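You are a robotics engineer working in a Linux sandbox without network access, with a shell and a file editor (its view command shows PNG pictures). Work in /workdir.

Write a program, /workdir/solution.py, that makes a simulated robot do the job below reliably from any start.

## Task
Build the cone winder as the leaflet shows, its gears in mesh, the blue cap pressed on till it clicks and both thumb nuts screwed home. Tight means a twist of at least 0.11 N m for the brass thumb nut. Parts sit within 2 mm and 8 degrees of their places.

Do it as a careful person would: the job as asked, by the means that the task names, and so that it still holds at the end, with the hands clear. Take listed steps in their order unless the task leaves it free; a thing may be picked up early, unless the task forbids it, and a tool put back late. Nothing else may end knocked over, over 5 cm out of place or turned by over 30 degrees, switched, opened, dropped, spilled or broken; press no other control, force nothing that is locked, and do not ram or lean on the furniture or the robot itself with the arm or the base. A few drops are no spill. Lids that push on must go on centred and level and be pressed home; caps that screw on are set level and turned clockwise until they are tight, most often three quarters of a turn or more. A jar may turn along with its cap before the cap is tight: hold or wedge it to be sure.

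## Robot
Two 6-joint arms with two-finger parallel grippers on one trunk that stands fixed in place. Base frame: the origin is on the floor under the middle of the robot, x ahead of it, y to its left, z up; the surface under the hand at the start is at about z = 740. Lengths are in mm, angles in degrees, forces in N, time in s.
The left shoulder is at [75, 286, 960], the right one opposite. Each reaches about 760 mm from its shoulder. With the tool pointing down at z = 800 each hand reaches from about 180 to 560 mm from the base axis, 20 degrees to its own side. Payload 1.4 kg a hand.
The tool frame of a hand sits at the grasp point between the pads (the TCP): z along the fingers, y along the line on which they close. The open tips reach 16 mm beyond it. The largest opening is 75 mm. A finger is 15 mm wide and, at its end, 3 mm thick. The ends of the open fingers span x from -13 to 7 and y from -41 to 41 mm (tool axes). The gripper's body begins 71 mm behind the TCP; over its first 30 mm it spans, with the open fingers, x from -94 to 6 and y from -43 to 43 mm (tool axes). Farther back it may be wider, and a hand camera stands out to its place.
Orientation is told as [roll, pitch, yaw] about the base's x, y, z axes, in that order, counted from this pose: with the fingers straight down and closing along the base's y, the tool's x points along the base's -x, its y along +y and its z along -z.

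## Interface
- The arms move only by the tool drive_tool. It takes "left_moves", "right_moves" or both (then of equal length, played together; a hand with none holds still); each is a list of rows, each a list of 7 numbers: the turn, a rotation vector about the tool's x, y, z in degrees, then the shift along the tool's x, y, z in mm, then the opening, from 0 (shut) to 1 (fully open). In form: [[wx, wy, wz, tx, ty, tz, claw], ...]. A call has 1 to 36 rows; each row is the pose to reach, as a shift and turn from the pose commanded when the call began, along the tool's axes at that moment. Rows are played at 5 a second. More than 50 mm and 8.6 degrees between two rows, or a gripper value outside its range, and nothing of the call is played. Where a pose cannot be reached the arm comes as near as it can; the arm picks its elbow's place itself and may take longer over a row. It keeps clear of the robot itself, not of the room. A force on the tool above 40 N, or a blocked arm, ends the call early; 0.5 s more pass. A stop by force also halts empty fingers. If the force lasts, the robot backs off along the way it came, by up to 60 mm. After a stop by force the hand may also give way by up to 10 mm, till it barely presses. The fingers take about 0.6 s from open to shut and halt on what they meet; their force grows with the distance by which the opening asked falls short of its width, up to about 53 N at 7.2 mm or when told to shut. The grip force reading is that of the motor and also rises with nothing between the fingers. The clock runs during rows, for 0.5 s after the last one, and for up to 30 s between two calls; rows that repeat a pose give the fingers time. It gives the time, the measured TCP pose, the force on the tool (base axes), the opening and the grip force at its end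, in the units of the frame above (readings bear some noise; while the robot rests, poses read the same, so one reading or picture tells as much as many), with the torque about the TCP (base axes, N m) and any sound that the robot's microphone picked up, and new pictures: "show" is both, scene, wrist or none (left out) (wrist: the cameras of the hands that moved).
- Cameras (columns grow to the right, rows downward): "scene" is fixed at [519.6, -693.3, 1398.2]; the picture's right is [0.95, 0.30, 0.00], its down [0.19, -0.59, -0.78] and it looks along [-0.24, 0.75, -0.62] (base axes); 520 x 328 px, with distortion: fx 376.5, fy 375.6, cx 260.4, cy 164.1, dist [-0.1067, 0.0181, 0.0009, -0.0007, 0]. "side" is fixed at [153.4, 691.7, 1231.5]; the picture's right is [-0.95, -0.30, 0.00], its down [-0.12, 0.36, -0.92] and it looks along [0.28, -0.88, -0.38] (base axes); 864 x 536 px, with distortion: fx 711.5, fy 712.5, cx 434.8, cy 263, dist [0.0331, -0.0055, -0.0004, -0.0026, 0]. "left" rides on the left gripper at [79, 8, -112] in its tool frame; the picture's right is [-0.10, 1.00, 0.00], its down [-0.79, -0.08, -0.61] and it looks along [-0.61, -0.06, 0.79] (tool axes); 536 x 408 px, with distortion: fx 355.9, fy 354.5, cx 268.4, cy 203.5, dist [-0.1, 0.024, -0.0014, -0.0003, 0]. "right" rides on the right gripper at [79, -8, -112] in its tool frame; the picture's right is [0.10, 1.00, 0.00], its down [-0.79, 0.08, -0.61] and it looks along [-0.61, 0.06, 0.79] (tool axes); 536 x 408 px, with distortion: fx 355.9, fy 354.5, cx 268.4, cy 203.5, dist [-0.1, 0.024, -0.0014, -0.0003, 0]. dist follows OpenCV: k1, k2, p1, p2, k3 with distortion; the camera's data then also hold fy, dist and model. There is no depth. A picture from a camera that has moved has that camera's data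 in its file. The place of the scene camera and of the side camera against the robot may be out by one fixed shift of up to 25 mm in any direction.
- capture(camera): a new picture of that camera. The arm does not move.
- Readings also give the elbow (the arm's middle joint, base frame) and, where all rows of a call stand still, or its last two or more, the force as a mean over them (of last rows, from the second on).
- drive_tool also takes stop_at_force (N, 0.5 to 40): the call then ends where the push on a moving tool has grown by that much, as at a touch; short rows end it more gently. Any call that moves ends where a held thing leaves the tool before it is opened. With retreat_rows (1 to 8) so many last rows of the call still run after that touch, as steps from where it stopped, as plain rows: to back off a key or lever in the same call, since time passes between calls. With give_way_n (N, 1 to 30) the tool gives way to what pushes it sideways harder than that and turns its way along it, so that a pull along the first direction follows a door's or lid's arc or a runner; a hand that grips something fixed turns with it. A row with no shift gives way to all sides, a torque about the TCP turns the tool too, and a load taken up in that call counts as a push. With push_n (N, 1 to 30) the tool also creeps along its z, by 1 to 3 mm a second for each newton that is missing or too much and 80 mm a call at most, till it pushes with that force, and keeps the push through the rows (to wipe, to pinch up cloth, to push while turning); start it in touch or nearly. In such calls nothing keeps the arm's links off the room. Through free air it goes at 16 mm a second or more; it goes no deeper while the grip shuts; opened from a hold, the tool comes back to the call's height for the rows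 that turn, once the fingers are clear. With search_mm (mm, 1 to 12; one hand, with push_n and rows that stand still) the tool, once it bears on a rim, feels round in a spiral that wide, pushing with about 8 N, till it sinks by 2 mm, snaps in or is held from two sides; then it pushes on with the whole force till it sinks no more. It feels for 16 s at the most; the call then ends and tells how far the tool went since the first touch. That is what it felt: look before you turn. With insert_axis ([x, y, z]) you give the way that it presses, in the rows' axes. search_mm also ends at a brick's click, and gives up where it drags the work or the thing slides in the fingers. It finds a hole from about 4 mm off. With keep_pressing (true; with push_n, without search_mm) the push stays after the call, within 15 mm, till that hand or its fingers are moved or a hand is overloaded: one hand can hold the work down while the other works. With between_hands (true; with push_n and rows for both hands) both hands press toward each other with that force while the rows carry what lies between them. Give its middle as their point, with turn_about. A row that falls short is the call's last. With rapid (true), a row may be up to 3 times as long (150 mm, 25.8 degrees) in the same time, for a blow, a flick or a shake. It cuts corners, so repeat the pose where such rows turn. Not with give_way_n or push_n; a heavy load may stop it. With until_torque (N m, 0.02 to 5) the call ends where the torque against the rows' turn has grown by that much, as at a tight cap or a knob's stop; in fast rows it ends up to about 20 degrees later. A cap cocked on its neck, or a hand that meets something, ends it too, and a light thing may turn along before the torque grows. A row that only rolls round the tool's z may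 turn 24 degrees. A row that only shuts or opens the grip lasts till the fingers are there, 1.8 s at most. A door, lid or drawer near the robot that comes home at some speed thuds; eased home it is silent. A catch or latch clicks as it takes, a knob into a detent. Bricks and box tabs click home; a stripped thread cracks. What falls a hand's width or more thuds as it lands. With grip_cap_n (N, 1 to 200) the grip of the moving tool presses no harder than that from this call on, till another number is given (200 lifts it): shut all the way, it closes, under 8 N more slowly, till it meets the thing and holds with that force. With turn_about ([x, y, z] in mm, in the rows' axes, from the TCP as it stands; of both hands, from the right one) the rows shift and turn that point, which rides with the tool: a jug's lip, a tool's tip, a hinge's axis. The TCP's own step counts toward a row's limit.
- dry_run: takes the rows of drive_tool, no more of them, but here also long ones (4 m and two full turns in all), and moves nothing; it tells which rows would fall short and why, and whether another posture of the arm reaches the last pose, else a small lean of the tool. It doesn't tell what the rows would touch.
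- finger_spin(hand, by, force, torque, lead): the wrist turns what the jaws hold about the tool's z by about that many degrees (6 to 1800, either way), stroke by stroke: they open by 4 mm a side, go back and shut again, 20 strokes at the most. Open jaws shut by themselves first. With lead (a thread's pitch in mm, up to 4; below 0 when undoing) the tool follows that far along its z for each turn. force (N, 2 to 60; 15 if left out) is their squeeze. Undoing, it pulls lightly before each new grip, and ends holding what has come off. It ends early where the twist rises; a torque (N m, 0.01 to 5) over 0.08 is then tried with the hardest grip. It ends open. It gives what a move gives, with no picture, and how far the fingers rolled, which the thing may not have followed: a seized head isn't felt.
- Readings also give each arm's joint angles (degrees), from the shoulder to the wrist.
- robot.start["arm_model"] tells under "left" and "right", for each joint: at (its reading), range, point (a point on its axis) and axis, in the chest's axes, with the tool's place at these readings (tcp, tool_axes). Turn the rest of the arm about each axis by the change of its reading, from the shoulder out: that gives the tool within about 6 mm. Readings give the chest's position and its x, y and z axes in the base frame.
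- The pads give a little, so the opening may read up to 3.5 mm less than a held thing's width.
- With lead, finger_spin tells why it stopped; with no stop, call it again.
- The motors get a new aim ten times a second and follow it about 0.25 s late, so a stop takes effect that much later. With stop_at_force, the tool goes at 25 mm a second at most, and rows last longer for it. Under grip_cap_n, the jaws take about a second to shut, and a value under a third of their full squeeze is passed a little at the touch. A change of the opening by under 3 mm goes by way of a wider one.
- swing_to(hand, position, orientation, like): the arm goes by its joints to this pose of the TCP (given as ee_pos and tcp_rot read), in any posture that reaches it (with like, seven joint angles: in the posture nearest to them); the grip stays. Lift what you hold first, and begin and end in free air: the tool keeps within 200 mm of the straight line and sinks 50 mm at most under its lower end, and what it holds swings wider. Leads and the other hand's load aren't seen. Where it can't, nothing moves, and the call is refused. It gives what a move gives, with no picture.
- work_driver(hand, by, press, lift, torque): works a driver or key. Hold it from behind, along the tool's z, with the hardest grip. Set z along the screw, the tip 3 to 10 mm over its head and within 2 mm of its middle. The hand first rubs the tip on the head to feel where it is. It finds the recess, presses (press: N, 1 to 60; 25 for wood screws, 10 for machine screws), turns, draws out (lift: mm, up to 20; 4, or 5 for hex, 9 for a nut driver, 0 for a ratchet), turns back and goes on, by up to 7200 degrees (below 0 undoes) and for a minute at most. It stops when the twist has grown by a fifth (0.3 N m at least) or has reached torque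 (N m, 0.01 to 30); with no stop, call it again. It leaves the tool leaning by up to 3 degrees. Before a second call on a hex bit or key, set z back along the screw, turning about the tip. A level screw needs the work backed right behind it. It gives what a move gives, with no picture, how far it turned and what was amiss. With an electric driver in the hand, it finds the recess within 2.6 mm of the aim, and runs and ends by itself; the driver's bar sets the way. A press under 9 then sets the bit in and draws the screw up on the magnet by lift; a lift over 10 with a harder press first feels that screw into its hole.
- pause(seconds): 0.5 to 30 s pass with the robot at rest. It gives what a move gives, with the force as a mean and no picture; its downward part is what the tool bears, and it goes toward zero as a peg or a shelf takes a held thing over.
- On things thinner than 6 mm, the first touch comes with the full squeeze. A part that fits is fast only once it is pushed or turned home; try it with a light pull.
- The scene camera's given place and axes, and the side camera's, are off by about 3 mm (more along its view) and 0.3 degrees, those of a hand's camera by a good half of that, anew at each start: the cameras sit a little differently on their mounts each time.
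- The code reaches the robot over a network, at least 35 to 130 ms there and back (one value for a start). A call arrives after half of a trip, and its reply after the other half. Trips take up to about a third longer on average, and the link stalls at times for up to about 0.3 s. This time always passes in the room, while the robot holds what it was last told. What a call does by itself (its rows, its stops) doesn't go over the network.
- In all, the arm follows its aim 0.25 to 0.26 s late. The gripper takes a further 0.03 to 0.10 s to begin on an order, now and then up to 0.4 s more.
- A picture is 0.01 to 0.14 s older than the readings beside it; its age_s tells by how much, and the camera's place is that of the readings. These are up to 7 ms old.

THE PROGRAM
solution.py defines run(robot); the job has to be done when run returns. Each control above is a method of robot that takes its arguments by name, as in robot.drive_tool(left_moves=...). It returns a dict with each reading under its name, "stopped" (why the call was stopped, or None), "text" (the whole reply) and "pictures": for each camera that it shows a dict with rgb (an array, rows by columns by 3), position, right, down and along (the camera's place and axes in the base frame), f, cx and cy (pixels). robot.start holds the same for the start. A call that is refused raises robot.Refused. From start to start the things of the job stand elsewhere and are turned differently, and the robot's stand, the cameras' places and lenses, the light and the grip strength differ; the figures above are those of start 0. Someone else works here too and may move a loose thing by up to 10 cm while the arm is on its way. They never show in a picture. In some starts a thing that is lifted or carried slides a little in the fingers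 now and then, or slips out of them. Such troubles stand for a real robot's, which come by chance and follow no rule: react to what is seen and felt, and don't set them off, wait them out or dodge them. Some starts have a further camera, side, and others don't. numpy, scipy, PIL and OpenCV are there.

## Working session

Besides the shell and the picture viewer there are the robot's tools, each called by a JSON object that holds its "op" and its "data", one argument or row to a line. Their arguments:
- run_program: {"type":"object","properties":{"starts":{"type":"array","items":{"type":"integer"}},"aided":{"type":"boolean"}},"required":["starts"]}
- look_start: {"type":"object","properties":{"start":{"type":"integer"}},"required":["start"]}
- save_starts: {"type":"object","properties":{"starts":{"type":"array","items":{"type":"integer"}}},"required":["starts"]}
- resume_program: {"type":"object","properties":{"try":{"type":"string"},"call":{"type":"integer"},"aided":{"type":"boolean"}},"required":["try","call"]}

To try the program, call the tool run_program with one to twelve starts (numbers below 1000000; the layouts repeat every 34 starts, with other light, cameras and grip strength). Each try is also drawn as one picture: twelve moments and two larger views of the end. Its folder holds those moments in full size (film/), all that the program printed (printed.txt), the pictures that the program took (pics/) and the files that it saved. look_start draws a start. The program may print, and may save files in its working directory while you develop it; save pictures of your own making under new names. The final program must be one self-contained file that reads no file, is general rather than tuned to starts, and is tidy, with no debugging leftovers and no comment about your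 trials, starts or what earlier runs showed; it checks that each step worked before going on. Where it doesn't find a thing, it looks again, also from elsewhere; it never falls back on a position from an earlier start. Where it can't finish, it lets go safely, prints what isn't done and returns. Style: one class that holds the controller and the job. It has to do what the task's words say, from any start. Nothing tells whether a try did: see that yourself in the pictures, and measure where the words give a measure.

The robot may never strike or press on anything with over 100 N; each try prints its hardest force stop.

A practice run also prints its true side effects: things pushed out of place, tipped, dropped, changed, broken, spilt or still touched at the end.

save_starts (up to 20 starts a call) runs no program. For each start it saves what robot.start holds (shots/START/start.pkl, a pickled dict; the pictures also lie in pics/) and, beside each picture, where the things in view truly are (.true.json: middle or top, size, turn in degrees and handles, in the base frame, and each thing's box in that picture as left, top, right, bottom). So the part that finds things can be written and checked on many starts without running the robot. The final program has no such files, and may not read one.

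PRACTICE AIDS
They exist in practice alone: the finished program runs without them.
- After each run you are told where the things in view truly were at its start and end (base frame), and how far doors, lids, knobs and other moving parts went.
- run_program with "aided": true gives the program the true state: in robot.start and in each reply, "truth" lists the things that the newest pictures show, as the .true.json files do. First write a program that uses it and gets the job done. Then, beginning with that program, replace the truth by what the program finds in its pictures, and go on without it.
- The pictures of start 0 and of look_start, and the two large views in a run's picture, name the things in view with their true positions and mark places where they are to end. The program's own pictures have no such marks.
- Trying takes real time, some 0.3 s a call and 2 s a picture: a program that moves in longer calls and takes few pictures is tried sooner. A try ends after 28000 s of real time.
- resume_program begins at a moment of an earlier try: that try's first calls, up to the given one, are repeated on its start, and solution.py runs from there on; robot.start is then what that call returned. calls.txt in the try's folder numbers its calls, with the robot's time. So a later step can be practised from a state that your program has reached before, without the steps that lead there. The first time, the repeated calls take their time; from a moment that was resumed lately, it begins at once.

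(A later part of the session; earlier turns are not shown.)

```bash
cd /workdir; cat dev/src/e_job.py
```

```text
# ---------------------------------------------------------------- the job

TILTS = np.arange(0, 46, 5.0)
HEADINGS = np.arange(-126, 127, 6.0)
TILT_RANGE = (-33, 45)
NUT_SPARE = 18
TIGHT = 0.11


class Trouble(Exception):
    """A step didn't work out. One that a new try is unlikely to mend uses up several tries."""

    def __init__(self, text, tries=1):
        super().__init__(text)
        self.tries = tries


class WinderBuilder:
    def __init__(self, robot):
        self.robot = robot
        self.arms = [make_arm(robot.start, side) for side in ("right", "left")]
        self.base = None
        self.parts = [Record(kind=kind, pose=None, seated=False, last_place=None, handled=False, tried=[])
                      for kind in KINDS]
        self.reply = robot.start
        self.clicked = False

    # ------------------------------------------------------------ moving

    def take_readings(self, reply):
        self.reply, heard = reply, reply.get("heard") or ""
        self.clicked = "snap" in heard or (self.clicked and "pop" not in heard)
        for arm in self.arms:
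            arm.joints = solve(arm, read_pose(reply, arm.side), np.array(reply[arm.side + "_joint angles"])[JOINTS])
            arm.gap = reply[arm.side + "_finger_gap"]

    def play(self, arm, commands, opening=None, **options):
        """Command the tool through poses, one a row. Returns whether a twist or the arm's reach ended it early."""
        arm.opening = arm.opening if opening is None else opening
        path = []
        for command in commands:
            path += between(path[-1] if path else arm.command, command)
        for first in range(0, len(path), 36):
            some, back = path[first:first + 36], inverse(arm.command)
            rows = [[*turn_of(step[:3, :3]).tolist(), *step[:3, 3].tolist(), float(arm.opening / WIDEST)]
                    for step in (back @ pose for pose in some)]
            self.take_readings(self.robot.drive_tool(**{arm.side + "_moves": rows}, **options))
            stopped = self.reply["stopped"] or ""
            short = "out of reach" in self.reply["text"]
            arm.command = read_pose(self.reply, arm.side) if stopped else some[-1]
            if short and not stopped:
                self.anchor(arm)
            if arm.held and (arm.gap < arm.held.grip.width / 2 or "left the tool" in stopped):
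                part = arm.held.part
                part.pose, part.last_place, part.tried = None, self.load(arm)[:2, 3], []
                arm.sag, arm.held = arm.held.sag, None
                raise Trouble(f"the {part.kind.name} slipped out of the fingers")
            if stopped and "torque grew" not in stopped and "left the tool" not in stopped:
                raise Trouble(f"the {arm.side} hand was held up")
            if stopped or short:
                return True
        return False

    def anchor(self, arm):
        """Command the tool to where it stands, after a call that fell short has left the robot's aim unknown."""
        joints = np.clip(arm.joints + FRICTION * arm.sides + arm.sag, *(arm.limits + [2, -2]).T)
        arm.command = forward(arm, joints)[0]
        angles = Rotation.from_matrix(arm.command[:3, :3] @ FINGERS_DOWN).as_euler("xyz", degrees=True)
        with suppress(self.robot.Refused):
            self.robot.swing_to(hand=arm.side, position=arm.command[:3, 3].tolist(), orientation=angles.tolist(),
                                like=self.reply[arm.side + "_joint angles"])

    def follow(self, arm, path, opening=None, touching=False, **options):
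        """Move through joint readings, one a row, leading each joint by its friction and its sag."""
        leads, last = [], arm.joints
        for joints in path:
            arm.sides = np.clip(arm.sides + (joints - last) / 0.2, -1, 1)
            leads.append(joints + FRICTION * arm.sides + arm.sag)
            last = joints
        stopped = self.play(arm, forward(arm, np.clip(leads, *(arm.limits + [1, -1]).T))[0], opening, **options)
        if not (touching or stopped):
            behind = last - arm.joints
            most = 1 + np.maximum(-np.sign(behind) * arm.sag, 0)
            arm.sag = np.clip(arm.sag + np.clip(behind, -most, most) / 2, -MOST_SAG, MOST_SAG)
        return stopped

    def trace(self, arm, poses, **options):
        """Move the tool through poses, one a row."""
        return self.follow(arm, aim(arm, np.array(poses), arm.sides, np.tile(arm.joints, (len(poses), 1))), **options)

    def glide(self, arm, pose, step=10.0, **options):
        """Move the tool along a straight line, easing into its end."""
        start = true_tool(arm)
        poses = [start, *between(start, pose, step)]
        return self.trace(arm, [*poses[1:-1], nudge(pose, offset(pose, poses[-2]) / 3), pose], **options)

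    def settle(self, arm, pose, tolerance=1.2):
        """Come to a pose in free air, and try again while the arm comes to rest beside it."""
        for _ in range(3):
            if np.linalg.norm(offset(true_tool(arm), pose) * [1, 1, 0.4, 0.4, 0.4, 0.4]) > tolerance:
                self.glide(arm, pose)

    def grasp(self, arm, opening, force=200):
        """Move the fingers only."""
        self.play(arm, [arm.command], opening, grip_cap_n=force)

    def travel(self, arm, goal, opening=None):
        """Go to a pose over everything that stands in the way, and no higher."""
        for other in self.arms:
            if other is not arm and not other.parked:
                self.park(other)
        self.cross(arm, goal, opening)
        arm.parked = False

    def park(self, arm):
        self.cross(arm, hand_pose((290, 400 * arm.outward, 960), 10 * arm.outward, 0), None)
        arm.parked = True

    def cross(self, arm, goal, opening):
        start = true_tool(arm)
        gaps = [arm.gap] if opening in (None, arm.opening) else np.linspace(arm.gap, opening, 3)
        if np.abs(offset(start, goal)).max() < 1 and len(gaps) == 1:
            return
        wanted, best = 12 if arm.calibrated else 40, None
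        for stops in self.routes(arm, start, goal):
            tools = true_tool(arm, joint_path(arm, stops, 3))
            room = np.min([self.clearance(tools, gap, arm.held, floor=0) for gap in gaps], axis=0)
            route = Record(stops=stops, room=min(room.min(), wanted), at_ends=min(room[0], room[-1]))
            if best is None or route.room > best.room + (len(stops) > 2):
                best = route
            if best.room >= wanted or (len(stops) > 2 and best.room > route.at_ends - 2):
                break
        self.note("  route", len(best.stops), best.room, best.at_ends) if best.room < wanted or len(best.stops) > 2 else None
        if best.room < min(0, best.at_ends - 2):
            raise Trouble(f"the {arm.side} hand has no free way")
        rise = [*aim(arm, np.array(between(start, best.stops[0], 25)))]
        descent = [*aim(arm, np.array(between(best.stops[-1], goal, 20)))] if best.stops[-1] is not goal else []
        if len(gaps) > 1 and best.stops[0] is not start:
            self.follow(arm, rise)
            rise = rise[-1:]
        self.follow(arm, [*rise, *joint_path(arm, best.stops)[1:], *descent], opening)
        if np.linalg.norm(offset(true_tool(arm), goal)[:3]) > 30:
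            raise Trouble(f"the {arm.side} hand didn't get where it was sent")

    def routes(self, arm, start, goal):
        """Ways from over one pose to over another: the direct ones from low to high, then those round a corner."""
        for level in np.arange(min(start[2, 3], goal[2, 3]), max(start[2, 3], goal[2, 3], 1000) + 1, 15):
            first, last = (self.reachable_over(arm, pose, level) for pose in (start, goal))
            yield first, last
        corners = np.array([frame((*(far * way), 0)) @ end
                            for far in (70, 150) for end in (last, first) for way in circle(8)])
        for corner in corners[strain(arm, corners) < 100]:
            yield first, self.reachable_over(arm, corner, 930), last

    @staticmethod
    def reachable_over(arm, pose, level):
        """The pose raised toward a level as far as the arm reaches."""
        lifts = np.linspace(level - pose[2, 3], 0, 9)
        if lifts[0] < 1:
            return pose
        poses = np.array([raised(pose, lift) for lift in lifts])
        return next(iter(poses[strain(arm, poses) < 100]), pose)

    # ------------------------------------------------------------ room for the hand

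    def standing(self, but=None):
        """The shapes and poses of all known things that rest on the table or on the base."""
        held = [arm.held.part for arm in self.arms if arm.held]
        things = [(part.kind.model, part.pose) for part in self.parts
                  if part.pose is not None and all(part is not other for other in (but, *held))]
        return things + ([(BASE.model, self.base)] if self.base is not None else [])

    def clearance(self, tools, gap, held=None, but=None, floor=30):
        """The least distance of the hand, and of what it holds, from all things, for an array of tool poses.

        For the hand's body the table counts as higher by floor. The fingers and their load may come down to it.
        """
        fingers, body = hand_points(gap)
        load = [carry(held.pose, solid.corners) for solid in held.part.kind.model.solids
                if solid.corners is not None] if held else []
        local, tools = np.vstack([body, fingers, *load]).astype(np.float32), tools.astype(np.float32)
        points = local @ np.swapaxes(tools[:, :3, :3], 1, 2) + tools[:, None, :3, 3]
        heights = points[..., 2] - TABLE - np.where(np.arange(len(local)) < len(body), floor, -10)
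        least = np.minimum(heights, distance_over(TRUNK, points)).min(1)
        lowest, highest = points.min((0, 1)), points.max((0, 1))
        if self.base is not None:
            least = np.minimum(least, distance_over(SURROUNDINGS, carry(inverse(self.base), points)).min(1))
        for model, pose in self.standing(but):
            if np.all((pose[:2, 3] > lowest[:2] - 130) & (pose[:2, 3] < highest[:2] + 130)):
                least = np.minimum(least, distance_to(model, carry(inverse(pose), points), lean_of(pose) < 45).min(1))
        return least

    def awkwardness(self, arm, part, pose, lift, spare):
        """A cost for each tilt and heading with which an arm may hold a part at a pose and rise from there."""
        kind = part.kind
        tools = np.array([grip_pose(kind.grip, pose, yaw, tilt) for tilt in TILTS for yaw in HEADINGS])
        cost = np.maximum(strain(arm, tools), strain(arm, frame((0, 0, lift)) @ tools) / 2)
        able = cost < 100
        if able.any():
            room = np.minimum(self.clearance(tools[able], kind.grip.width + spare, but=part),
                              distance_over(kind.model, carry(inverse(pose) @ tools[able], hand_points(0)[1])).min(1))
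            eyes = (tools[able] @ arm.mount)[:, :3, 3] + [0, 0, lift]
            unseen = hidden(eyes, carry(pose, [0, 0, lift + kind.height / 2]), self.blockers(part), 5)
            cost[able] += crowding(room) + 3 * unseen
        return cost.reshape(len(TILTS), len(HEADINGS))

    def plan(self, part, seat):
        """How to take a part: straight to its seat or, if one grip can't do that, to a better place on the table."""
        plan = self.plan_mounting(part, seat) if lean_of(part.pose) < UPRIGHT else None
        return plan if plan and plan.cost < 100 else self.plan_righting(part)

    def plan_mounting(self, part, seat):
        """The cheapest way to take a part and set it on a seat with one grip, unlike those that were tried in vain."""
        kind, plans = part.kind, []
        for arm in self.arms:
            taking = self.awkwardness(arm, part, part.pose, rise_over(kind, kind.grip, part.pose) + 25, 12)
            release = raised(seat.pose, seat.drop)
            setting = self.awkwardness(arm, part, release, TABLE + seat.top + 14 - release[2, 3], 5)
            twist = yaw_of(seat.pose) - yaw_of(part.pose)
            twists = np.arange(-240, 241, 6.0) if not seat.period else twist + seat.period * np.arange(
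                -(400 // seat.period), 400 // seat.period + 1)
            firsts = HEADINGS if kind.grip.yaws is None else wrap(yaw_of(part.pose) + np.array(kind.grip.yaws))
            lasts = firsts[:, None] + twists
            for tilt, take, put in zip(TILTS, taking, setting):
                cost = (np.interp(firsts, HEADINGS, take, 200, 200)[:, None] + np.interp(lasts, HEADINGS, put, 200, 200)
                        + (np.abs(firsts[:, None]) + np.abs(lasts)) / 100 + (tilt / 30) ** 2)
                for old in part.tried:
                    alike = nearness(firsts[:, None] - old.first, 25) + nearness(lasts - old.last, 25)
                    cost += (old.arm is arm) * nearness(tilt - old.tilt, 12) * alike
                row, column = np.unravel_index(np.argmin(cost), cost.shape)
                plans.append(Record(cost=cost[row, column], arm=arm, grip=kind.grip, tilt=tilt, first=firsts[row],
                                    last=lasts[row, column], mounts=True))
        return min(plans, key=lambda plan: plan.cost)

    def plan_righting(self, part):
        """The cheapest way to take a part across its axis, so that tilting the hand can stand it on its foot."""
        kind, pose = part.kind, part.pose
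        along = np.degrees(np.arctan2(pose[1, 2], pose[0, 2]))
        ways = np.array(list(product((*HEADINGS, along, wrap(along + 180)), np.arange(-35, 46, 5.0))))
        askew = np.abs(np.sin(np.radians(ways[:, 0] - along))) * np.hypot(*pose[:2, 2])
        (yaws, tilts), askew = ways[askew < 0.16].T, askew[askew < 0.16]
        plans = []
        for (height, width), below in product(kind.fall.holds, (2, 5, 8)):
            hold = Record(width=width, at=np.r_[kind.grip.at[:2], height], below=below, yaws=None)
            tools = np.array([grip_pose(hold, pose, yaw, tilt) for yaw, tilt in zip(yaws, tilts)])
            needed = tilt_of(inverse(pose) @ tools)
            left = np.abs(needed - np.clip(needed, *TILT_RANGE))
            own = np.min([distance_to(kind.model, carry(inverse(pose) @ frame((0, 0, lift)) @ tools,
                                                        np.vstack(hand_points(width + spare)))).min(1) - spare / 4
                          for lift, spare in ((0, 4), (0, 14), (10, 14), (20, 14), (35, 14))], axis=0)
            cost = (toppling(kind, left)
                    + np.interp(own, (-4, -2, 1), (200, 10, 0)) + np.square(askew / 0.1) + (8 - below) / 3
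                    + np.interp(carry(pose, hold.at)[2] - below - TABLE, (0, 3), (10, 0), 200) + (tilts / 30) ** 2
                    + crowding(self.clearance(tools, width + 12, but=part, floor=5)))
            for arm in self.arms:
                total = cost + np.maximum(strain(arm, tools), strain(arm, frame((0, 0, 50)) @ tools) / 2) + sum(
                    2 * (old.arm is arm) * nearness(tilts - old.tilt, 12) * nearness(yaws - old.first, 25)
< truncated lines 258-818 >
        """Do something, and begin again with free hands after a mishap."""
        used = 0
        while True:
            try:
                if used:
                    self.free_hands()
                return action()
            except Trouble as trouble:
                self.note("TROUBLE", trouble)
                used += trouble.tries
                if used >= tries:
                    raise

    def mount(self, part, seat, setter):
        """Take a part to its seat, set it there, and look that it sits."""
        def attempt():
            if part.pose is None:
                self.find(part, seat)
            if not part.seated:
                if seat.gear and part.pose[2, 3] < seat.pose[2, 3]:
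                    self.see_square(seat)
                plan = self.pick(part, seat)
                if not plan.mounts:
                    raise Trouble(f"the {part.kind.name} has to be stood up first")
                self.let_go(plan.arm, setter(plan.arm, self.bring(plan, seat), seat))
                self.travel(plan.arm, self.vantage(plan.arm, true_tool(plan.arm), seat.pose[:3, 3], plan.arm.gap))
                self.see_seated(self.look(plan.arm), part, seat)
            if not part.seated and part.pose is not None:
                self.see_seated(self.overlook(seat.pose[:3, 3], 150, 25), part, seat)
            if not part.seated:
                raise Trouble(f"the {part.kind.name} doesn't sit on its seat")

        self.persist(attempt, 12)

    # ------------------------------------------------------------ ways to set a part; each returns where it is to rest

    def slide_on(self, arm, goal, seat):
        """Lower a part along its shaft as far as the palm allows, in a grip so light that it can right itself."""
        self.find_hole(arm, goal, seat.top)
        heights = goal[2, 3] - TABLE + np.arange(0, seat.drop + 1, 2.0)
        body = hand_points(0)[1]
        room = [distance_over(BASE.model, carry(inverse(self.base) @ self.tool_at(arm, goal, height), body)).min()
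                for height in heights]
        if self.push(arm, goal, seat.top - 16) > seat.top - 10:
            raise Trouble(f"the {arm.held.part.kind.name} didn't go onto its shaft")
        self.grasp(arm, 0, 10)
        self.lower(arm, goal, next(iter(heights[np.array(room) > 6]), heights[-1]), 8)
        return goal

    def mesh(self, arm, goal, seat):
        """Lower a gear with its teeth between those of the gear that is there."""
        kind = arm.held.part.kind
        other = self.part(SMALL_GEAR if kind is BRASS_GEAR else BRASS_GEAR)
        count, other_count = kind.model.solids[0].count, other.kind.model.solids[0].count
        toward = np.degrees(np.arctan2(*(other.pose - goal)[1::-1, 3]))
        meshing = toward - (180 - (toward + 180 - yaw_of(other.pose)) * other_count) / count
        twist = wrap(meshing - yaw_of(goal), 360 / count)
        self.find_hole(arm, goal @ upright(yaw=twist), seat.top)
        self.grasp(arm, 0, 20)
        for share in (0, 1 / 3, -1 / 3, 1 / 6, -1 / 6, 1 / 2, 0, 1 / 4, -1 / 4):
            aimed = goal @ upright(yaw=twist + share * 360 / count)
            self.lower(arm, aimed, GEAR_SEAT + 13)
            if self.push(arm, aimed, GEAR_SEAT + 2, 3) < GEAR_SEAT + 5:
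                goal = goal if kind is LARGE_GEAR else aimed
                self.lower(arm, goal, GEAR_SEAT - 1)
                return goal
        raise Trouble(f"the {kind.name} didn't mesh")

    def set_on_square(self, arm, goal, seat):
        """Lower a part with a square hole onto a gear's square."""
        crank = arm.held.part.kind is CRANK
        top = GEAR_SEAT + (LARGE_GEAR if crank else SMALL_GEAR).height
        self.settle(arm, self.tool_at(arm, goal, seat.top + 5), 2.0)
        self.lower(arm, goal, top + 6)
        self.see_held(self.look(arm))
        goal = self.find_hole(arm, goal, top, 1.5, twists=(0, 5, -5))
        self.work_down(arm, goal, SQUARE_SEAT)
        if crank:
            goal = upright(goal[:3, 3], seat.yaw)
            self.lower(arm, goal, SQUARE_SEAT)
        return goal

    def press_on(self, arm, goal, seat):
        """Push the cap down its shaft, harder and harder till it clicks."""
        self.clicked = False
        self.find_hole(arm, goal, seat.top, depth=5)
        for depth in (12, 20, 28, 36, 46, 58):
            if not self.clicked:
                self.lower(arm, goal, CAP_SEAT - depth)
        if not self.clicked:
            raise Trouble("the blue cap didn't click")
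        self.lower(arm, goal, self.load(arm)[2, 3] - TABLE - 2, 20)
        return goal

    def set_on_tip(self, arm, goal, seat):
        """Set a nut on the plain tip of a shaft."""
        self.find_hole(arm, goal, seat.top, depth=4)
        self.lower(arm, goal, goal[2, 3] - TABLE)
        return goal

    def set_on_tab(self, arm, goal, seat):
        goal = self.find_hole(arm, goal, seat.top, 1.5, twists=(0, 5, -5))
        self.work_down(arm, goal, PLATE + 1)
        self.lower(arm, goal, PLATE)
        return goal

    # ------------------------------------------------------------ screwing a nut home

    def turning_room(self, part, seat, deeper):
        """How a hand turns farthest round a nut: its arm, tilt, first and last heading, and one to watch from."""
        options = []
        for arm in self.arms:
            costs = np.maximum(self.awkwardness(arm, part, seat.pose, 20, NUT_SPARE),
                               self.awkwardness(arm, part, raised(seat.pose, -seat.sinks - deeper), 0, NUT_SPARE))
            for tilt, cost in zip(TILTS, costs):
                options += [(min(HEADINGS[last] - HEADINGS[first], 138) / 10 - cost[first:last + 1].max() - tilt / 20,
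                             arm, tilt, HEADINGS[last], HEADINGS[first])
                            for first in range(len(HEADINGS))
                            for last in range(first + 6, min(first + 24, len(HEADINGS)))]
        _, arm, tilt, first, last = max(options, key=lambda option: option[0])
        way = Record(arm=arm, part=part, tilt=tilt, first=first, last=last, deeper=deeper)
        headings = np.arange(first, last - 1, -6)
        eyes = np.array([self.round_nut(way, heading) @ arm.mount for heading in headings])[:, :3, 3]
        rim = carry(part.pose, np.c_[0.7 * NUT.grip.width * circle(8), np.full(8, NUT.height)])
        way.watch = headings[np.argmin(sum(hidden(eyes, point, self.blockers(part)) for point in rim))]
        self.note("turning", arm.side, tilt, first, last, way.watch)
        return way

    @staticmethod
    def round_nut(way, heading, lift=0.0):
        """The pose of the hand round a nut."""
        return grip_pose(NUT.grip, raised(way.part.pose, lift - way.deeper), heading, way.tilt)

    def swing(self, way, heading, lift=0.0, **options):
        """Turn the hand round a nut to a heading. Returns whether the nut's twist ended that early."""
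        start = heading_of(true_tool(way.arm))
        headings = np.linspace(start, heading, int(abs(heading - start) / 7.7) + 2)[1:]
        self.trace(way.arm, [self.round_nut(way, between_them, lift) for between_them in headings], **options)
        return bool(self.reply["stopped"])

    def swing_back(self, way, heading):
        """Turn the open hand round a nut to a heading, and bring its middle onto the nut's."""
        if abs(heading - heading_of(true_tool(way.arm))) > 4:
            self.swing(way, heading)
        self.settle(way.arm, self.round_nut(way, heading), 1.6)

    def stroke(self, way, seat, height, nearly_home):
        """Grip a nut, turn it as far as the hand can and let go. Returns whether it stood firm.

        High on its shaft the nut may still be loose: it is pressed down, and set back on the tip if it climbs off.
        """
        arm, part, loose = way.arm, way.part, height > seat.sinks - 2
        self.swing_back(way, way.first)
        self.grasp(arm, 0, 30 if nearly_home else 18)
        if arm.gap < NUT.grip.width / 2:
            part.pose, part.seated = None, False
            raise Trouble("a thumb nut isn't between the fingers")
        gripped = inverse(true_tool(arm)) @ part.pose
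        limit = {"until_torque": 2 * TIGHT} if nearly_home else {}
        firm = self.swing(way, way.last, -8 if loose else -0.5, touching=True, **limit)
        now = true_tool(arm) @ gripped
        self.note("  stroke", offset(part.pose, now)[:3], self.reply[arm.side + "_force"], arm.gap)
        if loose and now[2, 3] > part.pose[2, 3] + 2:
            self.hold(arm, part, NUT.grip, gripped)
            part.seated = False
            self.set_on_tip(arm, upright(seat.pose[:3, 3], yaw_of(now)), seat)
            arm.held, part.seated = None, True
        self.trace(arm, [self.round_nut(way, heading_of(true_tool(arm)))], opening=NUT.grip.width + NUT_SPARE,
                   touching=True, grip_cap_n=200)
        return firm

    def screw_home(self, part, seat, way):
        """Turn a nut stroke by stroke, and watch it sink, till it has stood firm at its home height more than once."""
        arm, home, lead = way.arm, seat.pose[2, 3] - seat.sinks, PITCH * (way.first - way.last) / 360
        firm, heights = 0, []
        self.travel(arm, self.round_nut(way, way.watch, 28), NUT.grip.width + NUT_SPARE)
        while True:
            self.swing_back(way, way.watch)
            found = fit(self.look(arm), NUT.model, part.pose, spread_of(0.5, 0.5, 1.5, 0.3, 0.3, 1), (4, 3, 2),
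                        self.blockers(part))
            part.pose = raised(part.pose, 0.6 * (found.pose - part.pose)[2, 3] * (found.support > 0.45))
            height = part.pose[2, 3] - home
            heights.append(height)
            self.note("  nut", found.support, offset(raised(part.pose, -height), found.pose)[:3], height, self.true_of(NUT))
            if height < 3.5 and firm >= (2 if height < 0.4 else 4):
                break
            if len(heights) > 10 and heights[-11] - height < 0.6:
                raise Trouble("a thumb nut doesn't go down its thread")
            firm = firm + 1 if self.stroke(way, seat, height, height < 2.2 or firm > 0) else 0
            part.pose = raised(part.pose, 0 if firm else -np.clip(height, 0, lead))
        self.glide(arm, raised(true_tool(arm), 28))

    # ------------------------------------------------------------ the steps of the leaflet

    def note(self, *things):
        pass

    def begin(self):
        for arm in self.arms:
            self.calibrate_camera(arm, self.robot.start["pictures"][arm.side])
        self.survey(self.parts)

    def mount_nut(self, shaft, deeper):
        """Set a nut on a shaft and screw it home. deeper is how far the fingers may reach below their usual grip."""
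        seat = self.seat(shaft, shaft.top - NUT_ON_TIP, sinks=NUT_TRAVEL)
        part = min((part for part in self.parts if part.kind is NUT and not part.seated),
                   key=lambda part: np.inf if part.pose is None else self.plan(part, seat).cost)

        def attempt():
            self.mount(part, seat, self.set_on_tip)
            self.screw_home(part, seat, self.turning_room(part, seat, deeper))

        self.persist(attempt, 4)

    def trim_crank(self):
        """Turn the crank back to where the leaflet shows it, if the work on the nuts has carried it round."""
        part, seat = self.part(CRANK), self.seat(LEFT_SHAFT, SQUARE_SEAT, CRANK_YAW, CRANK.period)
        priors = [seat.pose @ upright(yaw=yaw) @ frame(axes=turn([0, -2, 0])) for yaw in range(-60, 61, 3)]
        beyond = 0.0
        for _ in range(4):
            view = self.overlook(carry(part.pose, [-25, 0, 15]), 170)
            found = best_fit(view, CRANK.model, priors, spread_of(0.5, 0.5, 1, 1, 1, 3), blockers=self.blockers(part))
            self.note("crank at", found.support, offset(seat.pose, found.pose), self.true_of(CRANK))
            if found.support < 0.3:
                raise Trouble("the crank isn't made out on its shaft")
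            part.pose, part.tried = upright(seat.pose[:3, 3], yaw_of(found.pose)), []
            missing = wrap(seat.yaw - yaw_of(part.pose))
            if abs(missing) < 3.5:
                return
            beyond = beyond * (beyond * missing > 0) + np.clip(0.7 * missing, -4, 4)
            plan = self.plan_mounting(part, seat)
            if plan.cost > 100:
                break
            start, end = (grip_pose(CRANK.grip, raised(pose, 12), plan.first, plan.tilt)
                          for pose in (part.pose, seat.pose @ upright(yaw=beyond)))
            self.travel(plan.arm, raised(start, 40), CRANK.grip.width + 14)
            self.settle(plan.arm, start)
            self.grasp(plan.arm, 0, 12)
            self.settle(plan.arm, end, 0.8)
            self.grasp(plan.arm, CRANK.grip.width + 14)
            self.glide(plan.arm, raised(end, 40))
        raise Trouble("the crank isn't turned as the leaflet shows it")

    def steps(self):
        def simply(kind, setter, *seat, **details):
            return lambda: self.mount(self.part(kind), self.seat(*seat, **details), setter)

        return {"small gear": simply(SMALL_GEAR, self.slide_on, SPINDLE, GEAR_SEAT, drop=36),
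                "brass gear": simply(BRASS_GEAR, self.mesh, MIDDLE_SHAFT, GEAR_SEAT, period=20),
                "large gear": simply(LARGE_GEAR, self.mesh, LEFT_SHAFT, GEAR_SEAT, period=90),
                "crank": simply(CRANK, self.set_on_square, LEFT_SHAFT, SQUARE_SEAT, CRANK_YAW, period=360,
                                gear=LARGE_GEAR),
                "blue cap": simply(CAP, self.press_on, MIDDLE_SHAFT, CAP_SEAT),
                "cone plate": simply(CONE_PLATE, self.set_on_square, SPINDLE, SQUARE_SEAT, period=90, gear=SMALL_GEAR),
                "cone": simply(CONE, self.slide_on, SPINDLE, CONE_SEAT),
                "nut over the crank": lambda: self.mount_nut(LEFT_SHAFT, 0.0),
                "nut over the cone": lambda: self.mount_nut(SPINDLE, 3.5),
                "yarn guide": simply(GUIDE, self.set_on_tab, TAB, PLATE, yaw=90, period=180),
                "crank's turn": lambda: self.persist(self.trim_crank, 2)}

    def build(self):
        """Take the steps in their order, and leave the hands clear of the work."""
        steps = self.steps()
        try:
            self.begin()
            for name in list(steps):
                steps[name]()
                del steps[name]
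        except (Trouble, self.robot.Refused) as trouble:
            print(f"Stopped, as {trouble}. Not done: {', '.join(steps)}.")
        try:
            self.persist(self.withdraw, 3)
        except (Trouble, self.robot.Refused) as trouble:
            print(f"The hands aren't back at rest, as {trouble}.")

    def withdraw(self):
        for arm in self.arms:
            if not arm.parked:
                if arm.held:
                    self.set_down(arm)
                self.park(arm)


def run(robot):
    WinderBuilder(robot).build()
```

```bash
cd /workdir; sed -n 255,545p dev/src/e_job.py
```

```text
            for arm in self.arms:
                total = cost + np.maximum(strain(arm, tools), strain(arm, frame((0, 0, 50)) @ tools) / 2) + sum(
                    2 * (old.arm is arm) * nearness(tilts - old.tilt, 12) * nearness(yaws - old.first, 25)
                    for old in part.tried)
                best = np.argmin(total)
                plans.append(Record(cost=total[best], arm=arm, grip=hold, tilt=tilts[best], first=yaws[best],
                                    last=yaws[best], mounts=False))
        return min(plans, key=lambda plan: plan.cost)

    # ------------------------------------------------------------ seeing

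    def calibrate_camera(self, arm, picture):
        """Find where the camera sits on the hand, from the outline of the open fingers."""
        view, outline = make_view(picture, arm.given_mount), finger_outline(arm.gap)
        spread = spread_of(1.7, 1.7, 1.7, 0.17, 0.17, 0.17)
        best = max((fit(view, outline, np.eye(4), spread, (5, 3, 2), start=frame(step))
                    for step in box_corners(*[(-2.5, 0, 2.5)] * 3)), key=lambda result: result.support)
        arm.mount = inverse(best.pose) @ arm.given_mount
        return best.support > 0.6

    def blockers(self, but=None):
        return [planes for model, pose in self.standing(but) if model is not BASE.model or but is not BASE
                for planes in placed(model.hulls, pose)]

    def aim_view(self, view):
        """Set a view's camera where the arm's present calibration puts it."""
        view.tool = true_tool(view.arm, view.joints, view.sides)
        self.shift_view(view, view.tool)

    @staticmethod
    def shift_view(view, tool):
        view.tool, view.eye, view.blockers = tool, tool @ view.arm.mount, placed(hand_hulls(view.gap), tool)

    def look(self, arm, touching=False):
        """Take a picture. If it shows the base, correct the camera's pose and, in free air, the arm's errors."""
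        picture = self.robot.capture(camera=arm.side)["pictures"][arm.side]
        arm.joints = solve(arm, camera_pose(picture) @ inverse(arm.given_mount), arm.joints)
        view = make_view(picture, None)
        view.arm, view.joints, view.sides, view.gap, view.on_base = arm, arm.joints, arm.sides, arm.gap, False
        kept = np.exp(-np.abs(arm.joints - arm.last_look).max() / 30)
        fade = np.r_[np.ones(27), np.full(6, kept)]
        arm.errors, arm.last_look = arm.errors * fade, arm.joints
        arm.spread = arm.spread * np.outer(fade, fade) + spread_of(*np.zeros(27), *LOCAL_SPREAD) * (1 - kept ** 2)
        self.aim_view(view)
        start = None
        if not arm.calibrated:
            found = search_base(view)
            if found is None or found.support < 0.55 or found.count < 50:
                return view
            if self.base is None:
                self.base = self.level_base(view, found.pose)
            start = found.pose
        self.sight_base(view, start, touching)
        return view

    @staticmethod
    def level_base(view, seen):
        """Where the base stands, given that it lies level on the table and that the camera errs mostly at the wrist."""
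        wrist = carry(view.tool, [-44, 0, -200])
        return upright([*(wrist + seen[:3, :3].T @ (seen[:3, 3] - wrist))[:2], TABLE])

    def sight_base(self, view, start, touching):
        arm = view.arm
        trials = arm.errors + np.vstack([np.zeros(33), np.eye(33) * 0.01])
        tools = true_tool(arm, view.joints, view.sides, trials)
        slope = offset(self.base, tools[0] @ inverse(tools[1:]) @ self.base).T / 0.01
        loose = spread_of(3, 3, 3, 0.6, 0.6, 0.6) if touching else spread_of(0.2, 0.2, 0.2, 0.04, 0.04, 0.04)
        spread = slope @ arm.spread @ slope.T + loose
        blockers = self.blockers(BASE)
        if arm.held:
            blockers += placed(arm.held.part.kind.model.hulls, view.tool @ arm.held.pose)
        reaches = (3, 2) if start is not None else (8, 5, 3, 2)
        result = fit(view, BASE.model, self.base, spread, reaches, blockers, start)
        if result.support < 0.55 and result.share > 0.15 and start is None:
            steps = [np.r_[step, 0, 0, 0] for step in box_corners((-4, 0, 4), (-4, 0, 4), [0])]
            rough = max((fit(view, BASE.model, self.base, 4 * spread, (6, 4, 2.5, 2), blockers, nudge(self.base, step))
                         for step in steps), key=lambda result: result.count)
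            result = fit(view, BASE.model, self.base, spread, (2, 2), blockers, rough.pose)
        view.base_fit = result
        if result.support < 0.5 or result.count < 15:
            return
        if not touching:
            gain = arm.spread @ slope.T @ np.linalg.inv(spread)
            arm.errors = arm.errors + gain @ offset(self.base, result.pose)
            arm.spread = arm.spread - gain @ (spread - result.spread) @ gain.T
            arm.calibrated = True
        view.on_base = True
        self.shift_view(view, self.base @ inverse(result.pose) @ view.tool)

    def viewpoint(self, arm, point, height, tilt=0.0):
        """A pose that has a point in the clear part of the hand's picture, from as near to a height and tilt as it can.

        Returns its cost and the pose.
        """
        bearing = np.degrees(np.arctan2(*(np.asarray(point[:2]) - arm.points[0, :2])[::-1]))
        poses, costs = [], []
        for lean in np.arange(tilt, 41, 5):
            pose = hand_pose((0, 0, 0), np.clip(bearing, -35, 35), lean)
            eye, ray = (pose @ arm.mount)[:3, 3], pose[:3, :3] @ turn([0, -22, 0])[:, 2]
            for change in (-40, -20, 0, 20, 40, 60):
                poses.append(frame(point - ray * (height + change) / -ray[2] - eye) @ pose)
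                costs.append(0.06 * (lean - tilt) + abs(change) / 30)
        poses = np.array(poses)
        costs = costs + strain(arm, poses) + 10 * np.maximum(14 - self.clearance(poses, 0), 0)
        return costs.min(), poses[np.argmin(costs)]

    def overlook(self, point, height, tilt=0.0):
        """Look down at a point with the hand that does so best."""
        options = [(*self.viewpoint(arm, np.array(point), height, tilt), arm) for arm in self.arms]
        _, pose, arm = min(options, key=lambda option: option[0] + option[2].parked)
        self.travel(arm, pose, 0)
        return self.look(arm)

    def vantage(self, arm, tool, point, gap):
        """The nearest pose, farther back or higher than the given one, that has a point well in the hand's picture."""
        back = turn([0, 0, heading_of(tool)])[:, 0] * -1
        steps = np.array([back * far + (0, 0, up) for far in range(0, 150, 10) for up in (0, 20, 40, 60)])
        poses = np.array([frame(step) @ tool for step in steps])
        seen = inverse(poses @ arm.mount) @ [*point, 1]
        aside = np.degrees(np.arctan2(-seen[:, 1], seen[:, 2]))
        cost = (np.linalg.norm(steps, axis=1) + 30 * np.maximum(aside - 22, 0) + 10 * strain(arm, poses)
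                + 100 * np.maximum(7 - self.clearance(poses, gap, arm.held), 0))
        return poses[np.argmin(cost)]

    def survey(self, parts):
        """Look over the table with both hands till the parts were seen from two places. Returns whether they were."""
        spots = [(0, 480, -90, 0), (1, 480, 0, 0), (1, 340, 110, -10), (0, 350, -210, -10), (0, 500, -250, 0),
                 (0, 320, -40, -10), (1, 520, 140, 0), (1, 330, -20, -10), (0, 560, -100, 0), (1, 560, 20, 0)]
        views, sightings = [], []
        for part in parts:
            part.pose = None
        for index, x, y, tilt in spots:
            arm = self.arms[index]
            self.travel(arm, self.viewpoint(arm, np.array([x, y, TABLE]), 320, tilt)[1], 0)
            views.append(self.look(arm))
            while views and all(arm.calibrated for arm in self.arms):
                view = views.pop()
                if not view.on_base:
                    self.aim_view(view)
                kinds = {part.kind.name: part.kind for part in parts if part.pose is None}.values()
                sightings += search_table(view, kinds, self.blockers())
                self.identify(parts, sightings, 0.75)
            if all(part.pose is not None for part in parts):
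                return True
        if not all(arm.calibrated for arm in self.arms):
            raise Trouble("the base wasn't found")
        self.identify(parts, sightings, 0.4)
        return False

    def identify(self, parts, sightings, needed):
        """Give each part the free place that its sightings speak for most, if their scores add up to enough.

        From afar the brass gear's hub looks like a nut, so the nuts wait for that gear.
        """
        for part in parts:
            hub_unplaced = part.kind is NUT and self.part(BRASS_GEAR).pose is None
            if part.pose is not None or (hub_unplaced and needed > 0.5):
                continue
            found = [result for result in sightings if result.kind is part.kind and self.is_free(result.pose[:3, 3])]
            groups = [[other for other in found if np.linalg.norm(offset(one.pose, other.pose)[:2]) < 10]
                      for one in found]
            best = max(groups, key=lambda group: sum(result.score - 0.1 for result in group), default=[])
            if sum(result.score for result in best) > needed:
                pose = max(best, key=lambda result: result.score).pose
                part.pose = upright([*pose[:2, 3], TABLE], yaw_of(pose))

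    def is_free(self, place):
        return all(distance_over(model, carry(inverse(pose), [[*place[:2], TABLE - 50]]))[0] > 4
                   for model, pose in self.standing())

    def locate(self, view, part, needed=0.3):
        """Find a loose part at or near its last place. Returns its pose, or None."""
        kind, blockers, stands = part.kind, self.blockers(part), lean_of(part.pose) < UPRIGHT
        on_table = stands and part.pose[2, 3] < TABLE + 8
        found = search_part(view, kind, part.pose[:2, 3], (25, 25), blockers) if on_table else []
        priors = [part.pose] + [upright([*result.pose[:2, 3], TABLE], yaw_of(result.pose))
                                for result in found[:1] if result.score > 0.3]
        unsure, lean = 1 if view.on_base else 3, 0.3 if stands else 2
        spread = spread_of(4, 4, unsure, lean, lean, 4) + depth_spread(view, part.pose, unsure)
        best = best_fit(view, kind.model, priors, spread, (5, 3, 2, 2), blockers)
        if best.support < 0.45:
            steps = box_corners((-5, 0, 5), (-5, 0, 5), (-unsure, unsure))
            priors = [best.pose, *(frame(step) @ part.pose for step in steps)]
            best = best_fit(view, kind.model, priors, spread, (6, 4, 2.5, 2), blockers)
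        self.note("located", kind.name, best.support, offset(part.pose, best.pose), self.true_of(kind))
        if best.support < needed:
            return None
        return best.pose @ upright(yaw=square_turn(kind, [(view, best.pose)], blockers) if kind is LARGE_GEAR else 0)

    def see_neighbours(self, view, part):
        """Correct the places of the loose parts that a view shows near a part. Returns the largest correction."""
        moved = 0.0
        for other in self.parts:
            if other is part or other.seated or other.pose is None:
                continue
            near = np.linalg.norm(offset(part.pose, other.pose)[:2]) < 130
            if near and sight(view, other.kind.model, other.pose, self.blockers(other)).share > 0.6:
                pose = self.locate(view, other, 0.45)
                if pose is not None:
                    moved, other.pose = max(moved, np.linalg.norm(offset(other.pose, pose)[:2])), pose
        return moved

    def see_held(self, view, thorough=False):
        """Measure how the held part sits in the fingers, between which it may slide and swing.

        Returns how far it has moved there, or None if it isn't made out.
        """
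        held, blockers = view.arm.held, self.blockers()
        prior, pad, model = view.tool @ held.pose, carry(view.tool, PAD), held.part.kind.model
        heading = heading_of(view.tool)
        spread = spread_about(prior, pad, spread_of(0.8, 0.5, 0.8, 0.6, 2, 2), heading)
        result = fit(view, model, prior, spread, (6, 4, 2.5, 2), blockers)
        self.note("held", view.arm.gap, result.support, result.count, offset(prior, result.pose), self.true_of(held.part.kind))
        if thorough or result.support < 0.85 * held.support:
            twist = 120 / model.solids[0].count if model.solids[0].kind == "teeth" else 7
            twisted = [turned(prior, pad, yaw) for yaw in ((-twist, 0, twist) if held.part.kind.period else (0,))]
            axes = turn([0, 0, heading])
            priors = [frame(pad + axes @ [ahead, 0, -down], turn(axes[:, 1] * swing)) @ frame(-pad) @ pose
                      for pose, ahead, down, swing in product(twisted, (-3, 3), (-3, 0, 3, 6, 10, 14), (-10, 0, 10))]
            spread = spread_about(prior, pad, spread_of(3, 0.7, 3, 1.5, 6, 6), heading)
            near, taken = result, view.tool @ held.taken
            fits = [near, *(fit(view, model, pose, spread, (6, 4, 2.5, 2), blockers) for pose in priors)]
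            result = best_of(fits, lambda one: (5 * (one is not near) + angle_between(taken, one.pose)) / 100)
            self.note("  wider", result.support, result.count, offset(prior, result.pose))
        if result.support < 0.3:
            return None
        held.pose, held.support = inverse(view.tool) @ result.pose, result.support
        return np.linalg.norm(carry(result.pose @ inverse(prior), pad) - pad)

    def see_seated(self, view, part, seat):
        """Look whether a part is on its shaft, and whether it is down on its seat.

        The cap and the cone plate need a clearer sighting, as what lies under them looks somewhat like them.
        """
        kind = part.kind
        lifts = np.r_[np.arange(-seat.sinks, 15, 3.5), TABLE + seat.top - seat.pose[2, 3]]
        yaws = kind.yaws if len(kind.yaws) < 15 else (0,)
        droops = (0, 4, 8) if kind is CRANK else (0,)
        start = upright(seat.pose[:3, 3], yaw_of(seat.pose if part.pose is None else part.pose))
        priors = [raised(start, lift + droop / 5) @ frame(axes=turn([0, -droop, yaw]))
                  for yaw in yaws for lift in lifts for droop in droops]
        lean = 2 if kind is CRANK else 0.5
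        best = best_fit(view, kind.model, priors, spread_of(0.8, 0.8, 1.5, lean, lean, 3), blockers=self.blockers(part))
        self.note("seated", kind.name, best.support, best.count, offset(seat.pose, best.pose), self.true_of(kind))
        there = best.support > (0.42 if kind is CAP or kind is CONE_PLATE else 0.28) and best.count > 15
        height = (best.pose - start)[2, 3]
        part.seated = there and -4 - seat.sinks < height < 4 and (self.clicked or kind is not CAP)
        height = np.clip(height, -seat.sinks, 0) if part.seated else height
        part.pose = upright(start[:3, 3] + [0, 0, height], yaw_of(best.pose)) if there else None

    def see_square(self, seat):
        """Turn a seat as its gear's square is turned. The teeth tell the fine turn, the square's edges the rest."""
        gear, sightings = self.part(seat.gear), []
        kind, blockers = gear.kind, self.blockers(gear)
        for tilt in (15, 30):
            view = self.peer(gear, tilt)
            starts = [gear.pose] if sightings else [gear.pose @ upright(yaw=yaw) for yaw in kind.yaws]
            best = best_fit(view, kind.model, starts, spread_of(0.7, 0.7, 1, 0.3, 0.3, 3), blockers=blockers)
            if best.support > 0.35:
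                sightings.append((view, best.pose))
                gear.pose = upright(gear.pose[:3, 3], yaw_of(best.pose))
        if not sightings:
            raise Trouble(f"the {kind.name} isn't made out on its shaft")
        gear.pose = gear.pose @ upright(yaw=square_turn(kind, sightings, blockers))
        seat.pose = upright(seat.pose[:3, 3], seat.yaw + wrap(yaw_of(gear.pose) - seat.yaw, 90))
        self.note("square", best.support, yaw_of(seat.pose), self.true_of(kind))

    def peer(self, part, tilt):
        """Look closely at a part between open fingers, from as near to a tilt as there is room for."""
        point, options = carry(part.pose, [0, 0, part.kind.height]), []
        ways = np.array(list(product(range(-60, 61, 20), TILTS, range(25, 100, 18), (10, 30, 50))))
        tools = np.array([hand_pose(point + [0, 0, up], yaw, lean) @ frame((back, 0, 0))
                          for yaw, lean, up, back in ways])
        common = np.abs(ways - [0, tilt, 25, 10]) @ [0.01, 0.1, 0.05, 0.02] + crowding(self.clearance(tools, 50) - 5)
        for arm in self.arms:
            unseen = hidden((tools @ arm.mount)[:, :3, 3], point - [12, 0, 0], self.blockers(part), 5)
            cost = common + strain(arm, tools) + 10 * unseen
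            options.append((cost.min() + arm.parked, arm, tools[np.argmin(cost)]))
        _, arm, tool = min(options, key=lambda option: option[0])
        self.travel(arm, tool, 50)
        return self.look(arm)

    def find(self, part, seat):
        """Look for a part that isn't where it was: on its shaft, round its last place, and all over the table."""
        place = self.base[:2, 3] if part.last_place is None else part.last_place
        for height, tilt in ((200, 0), (150, 25)):
            if part.pose is None and part.handled:
                self.see_seated(self.overlook(seat.pose[:3, 3], height, tilt), part, seat)
        if part.pose is None and part.handled:
            self.search_round(part, place)
        for parts in ([part], [other for other in self.parts if not other.seated]):
```

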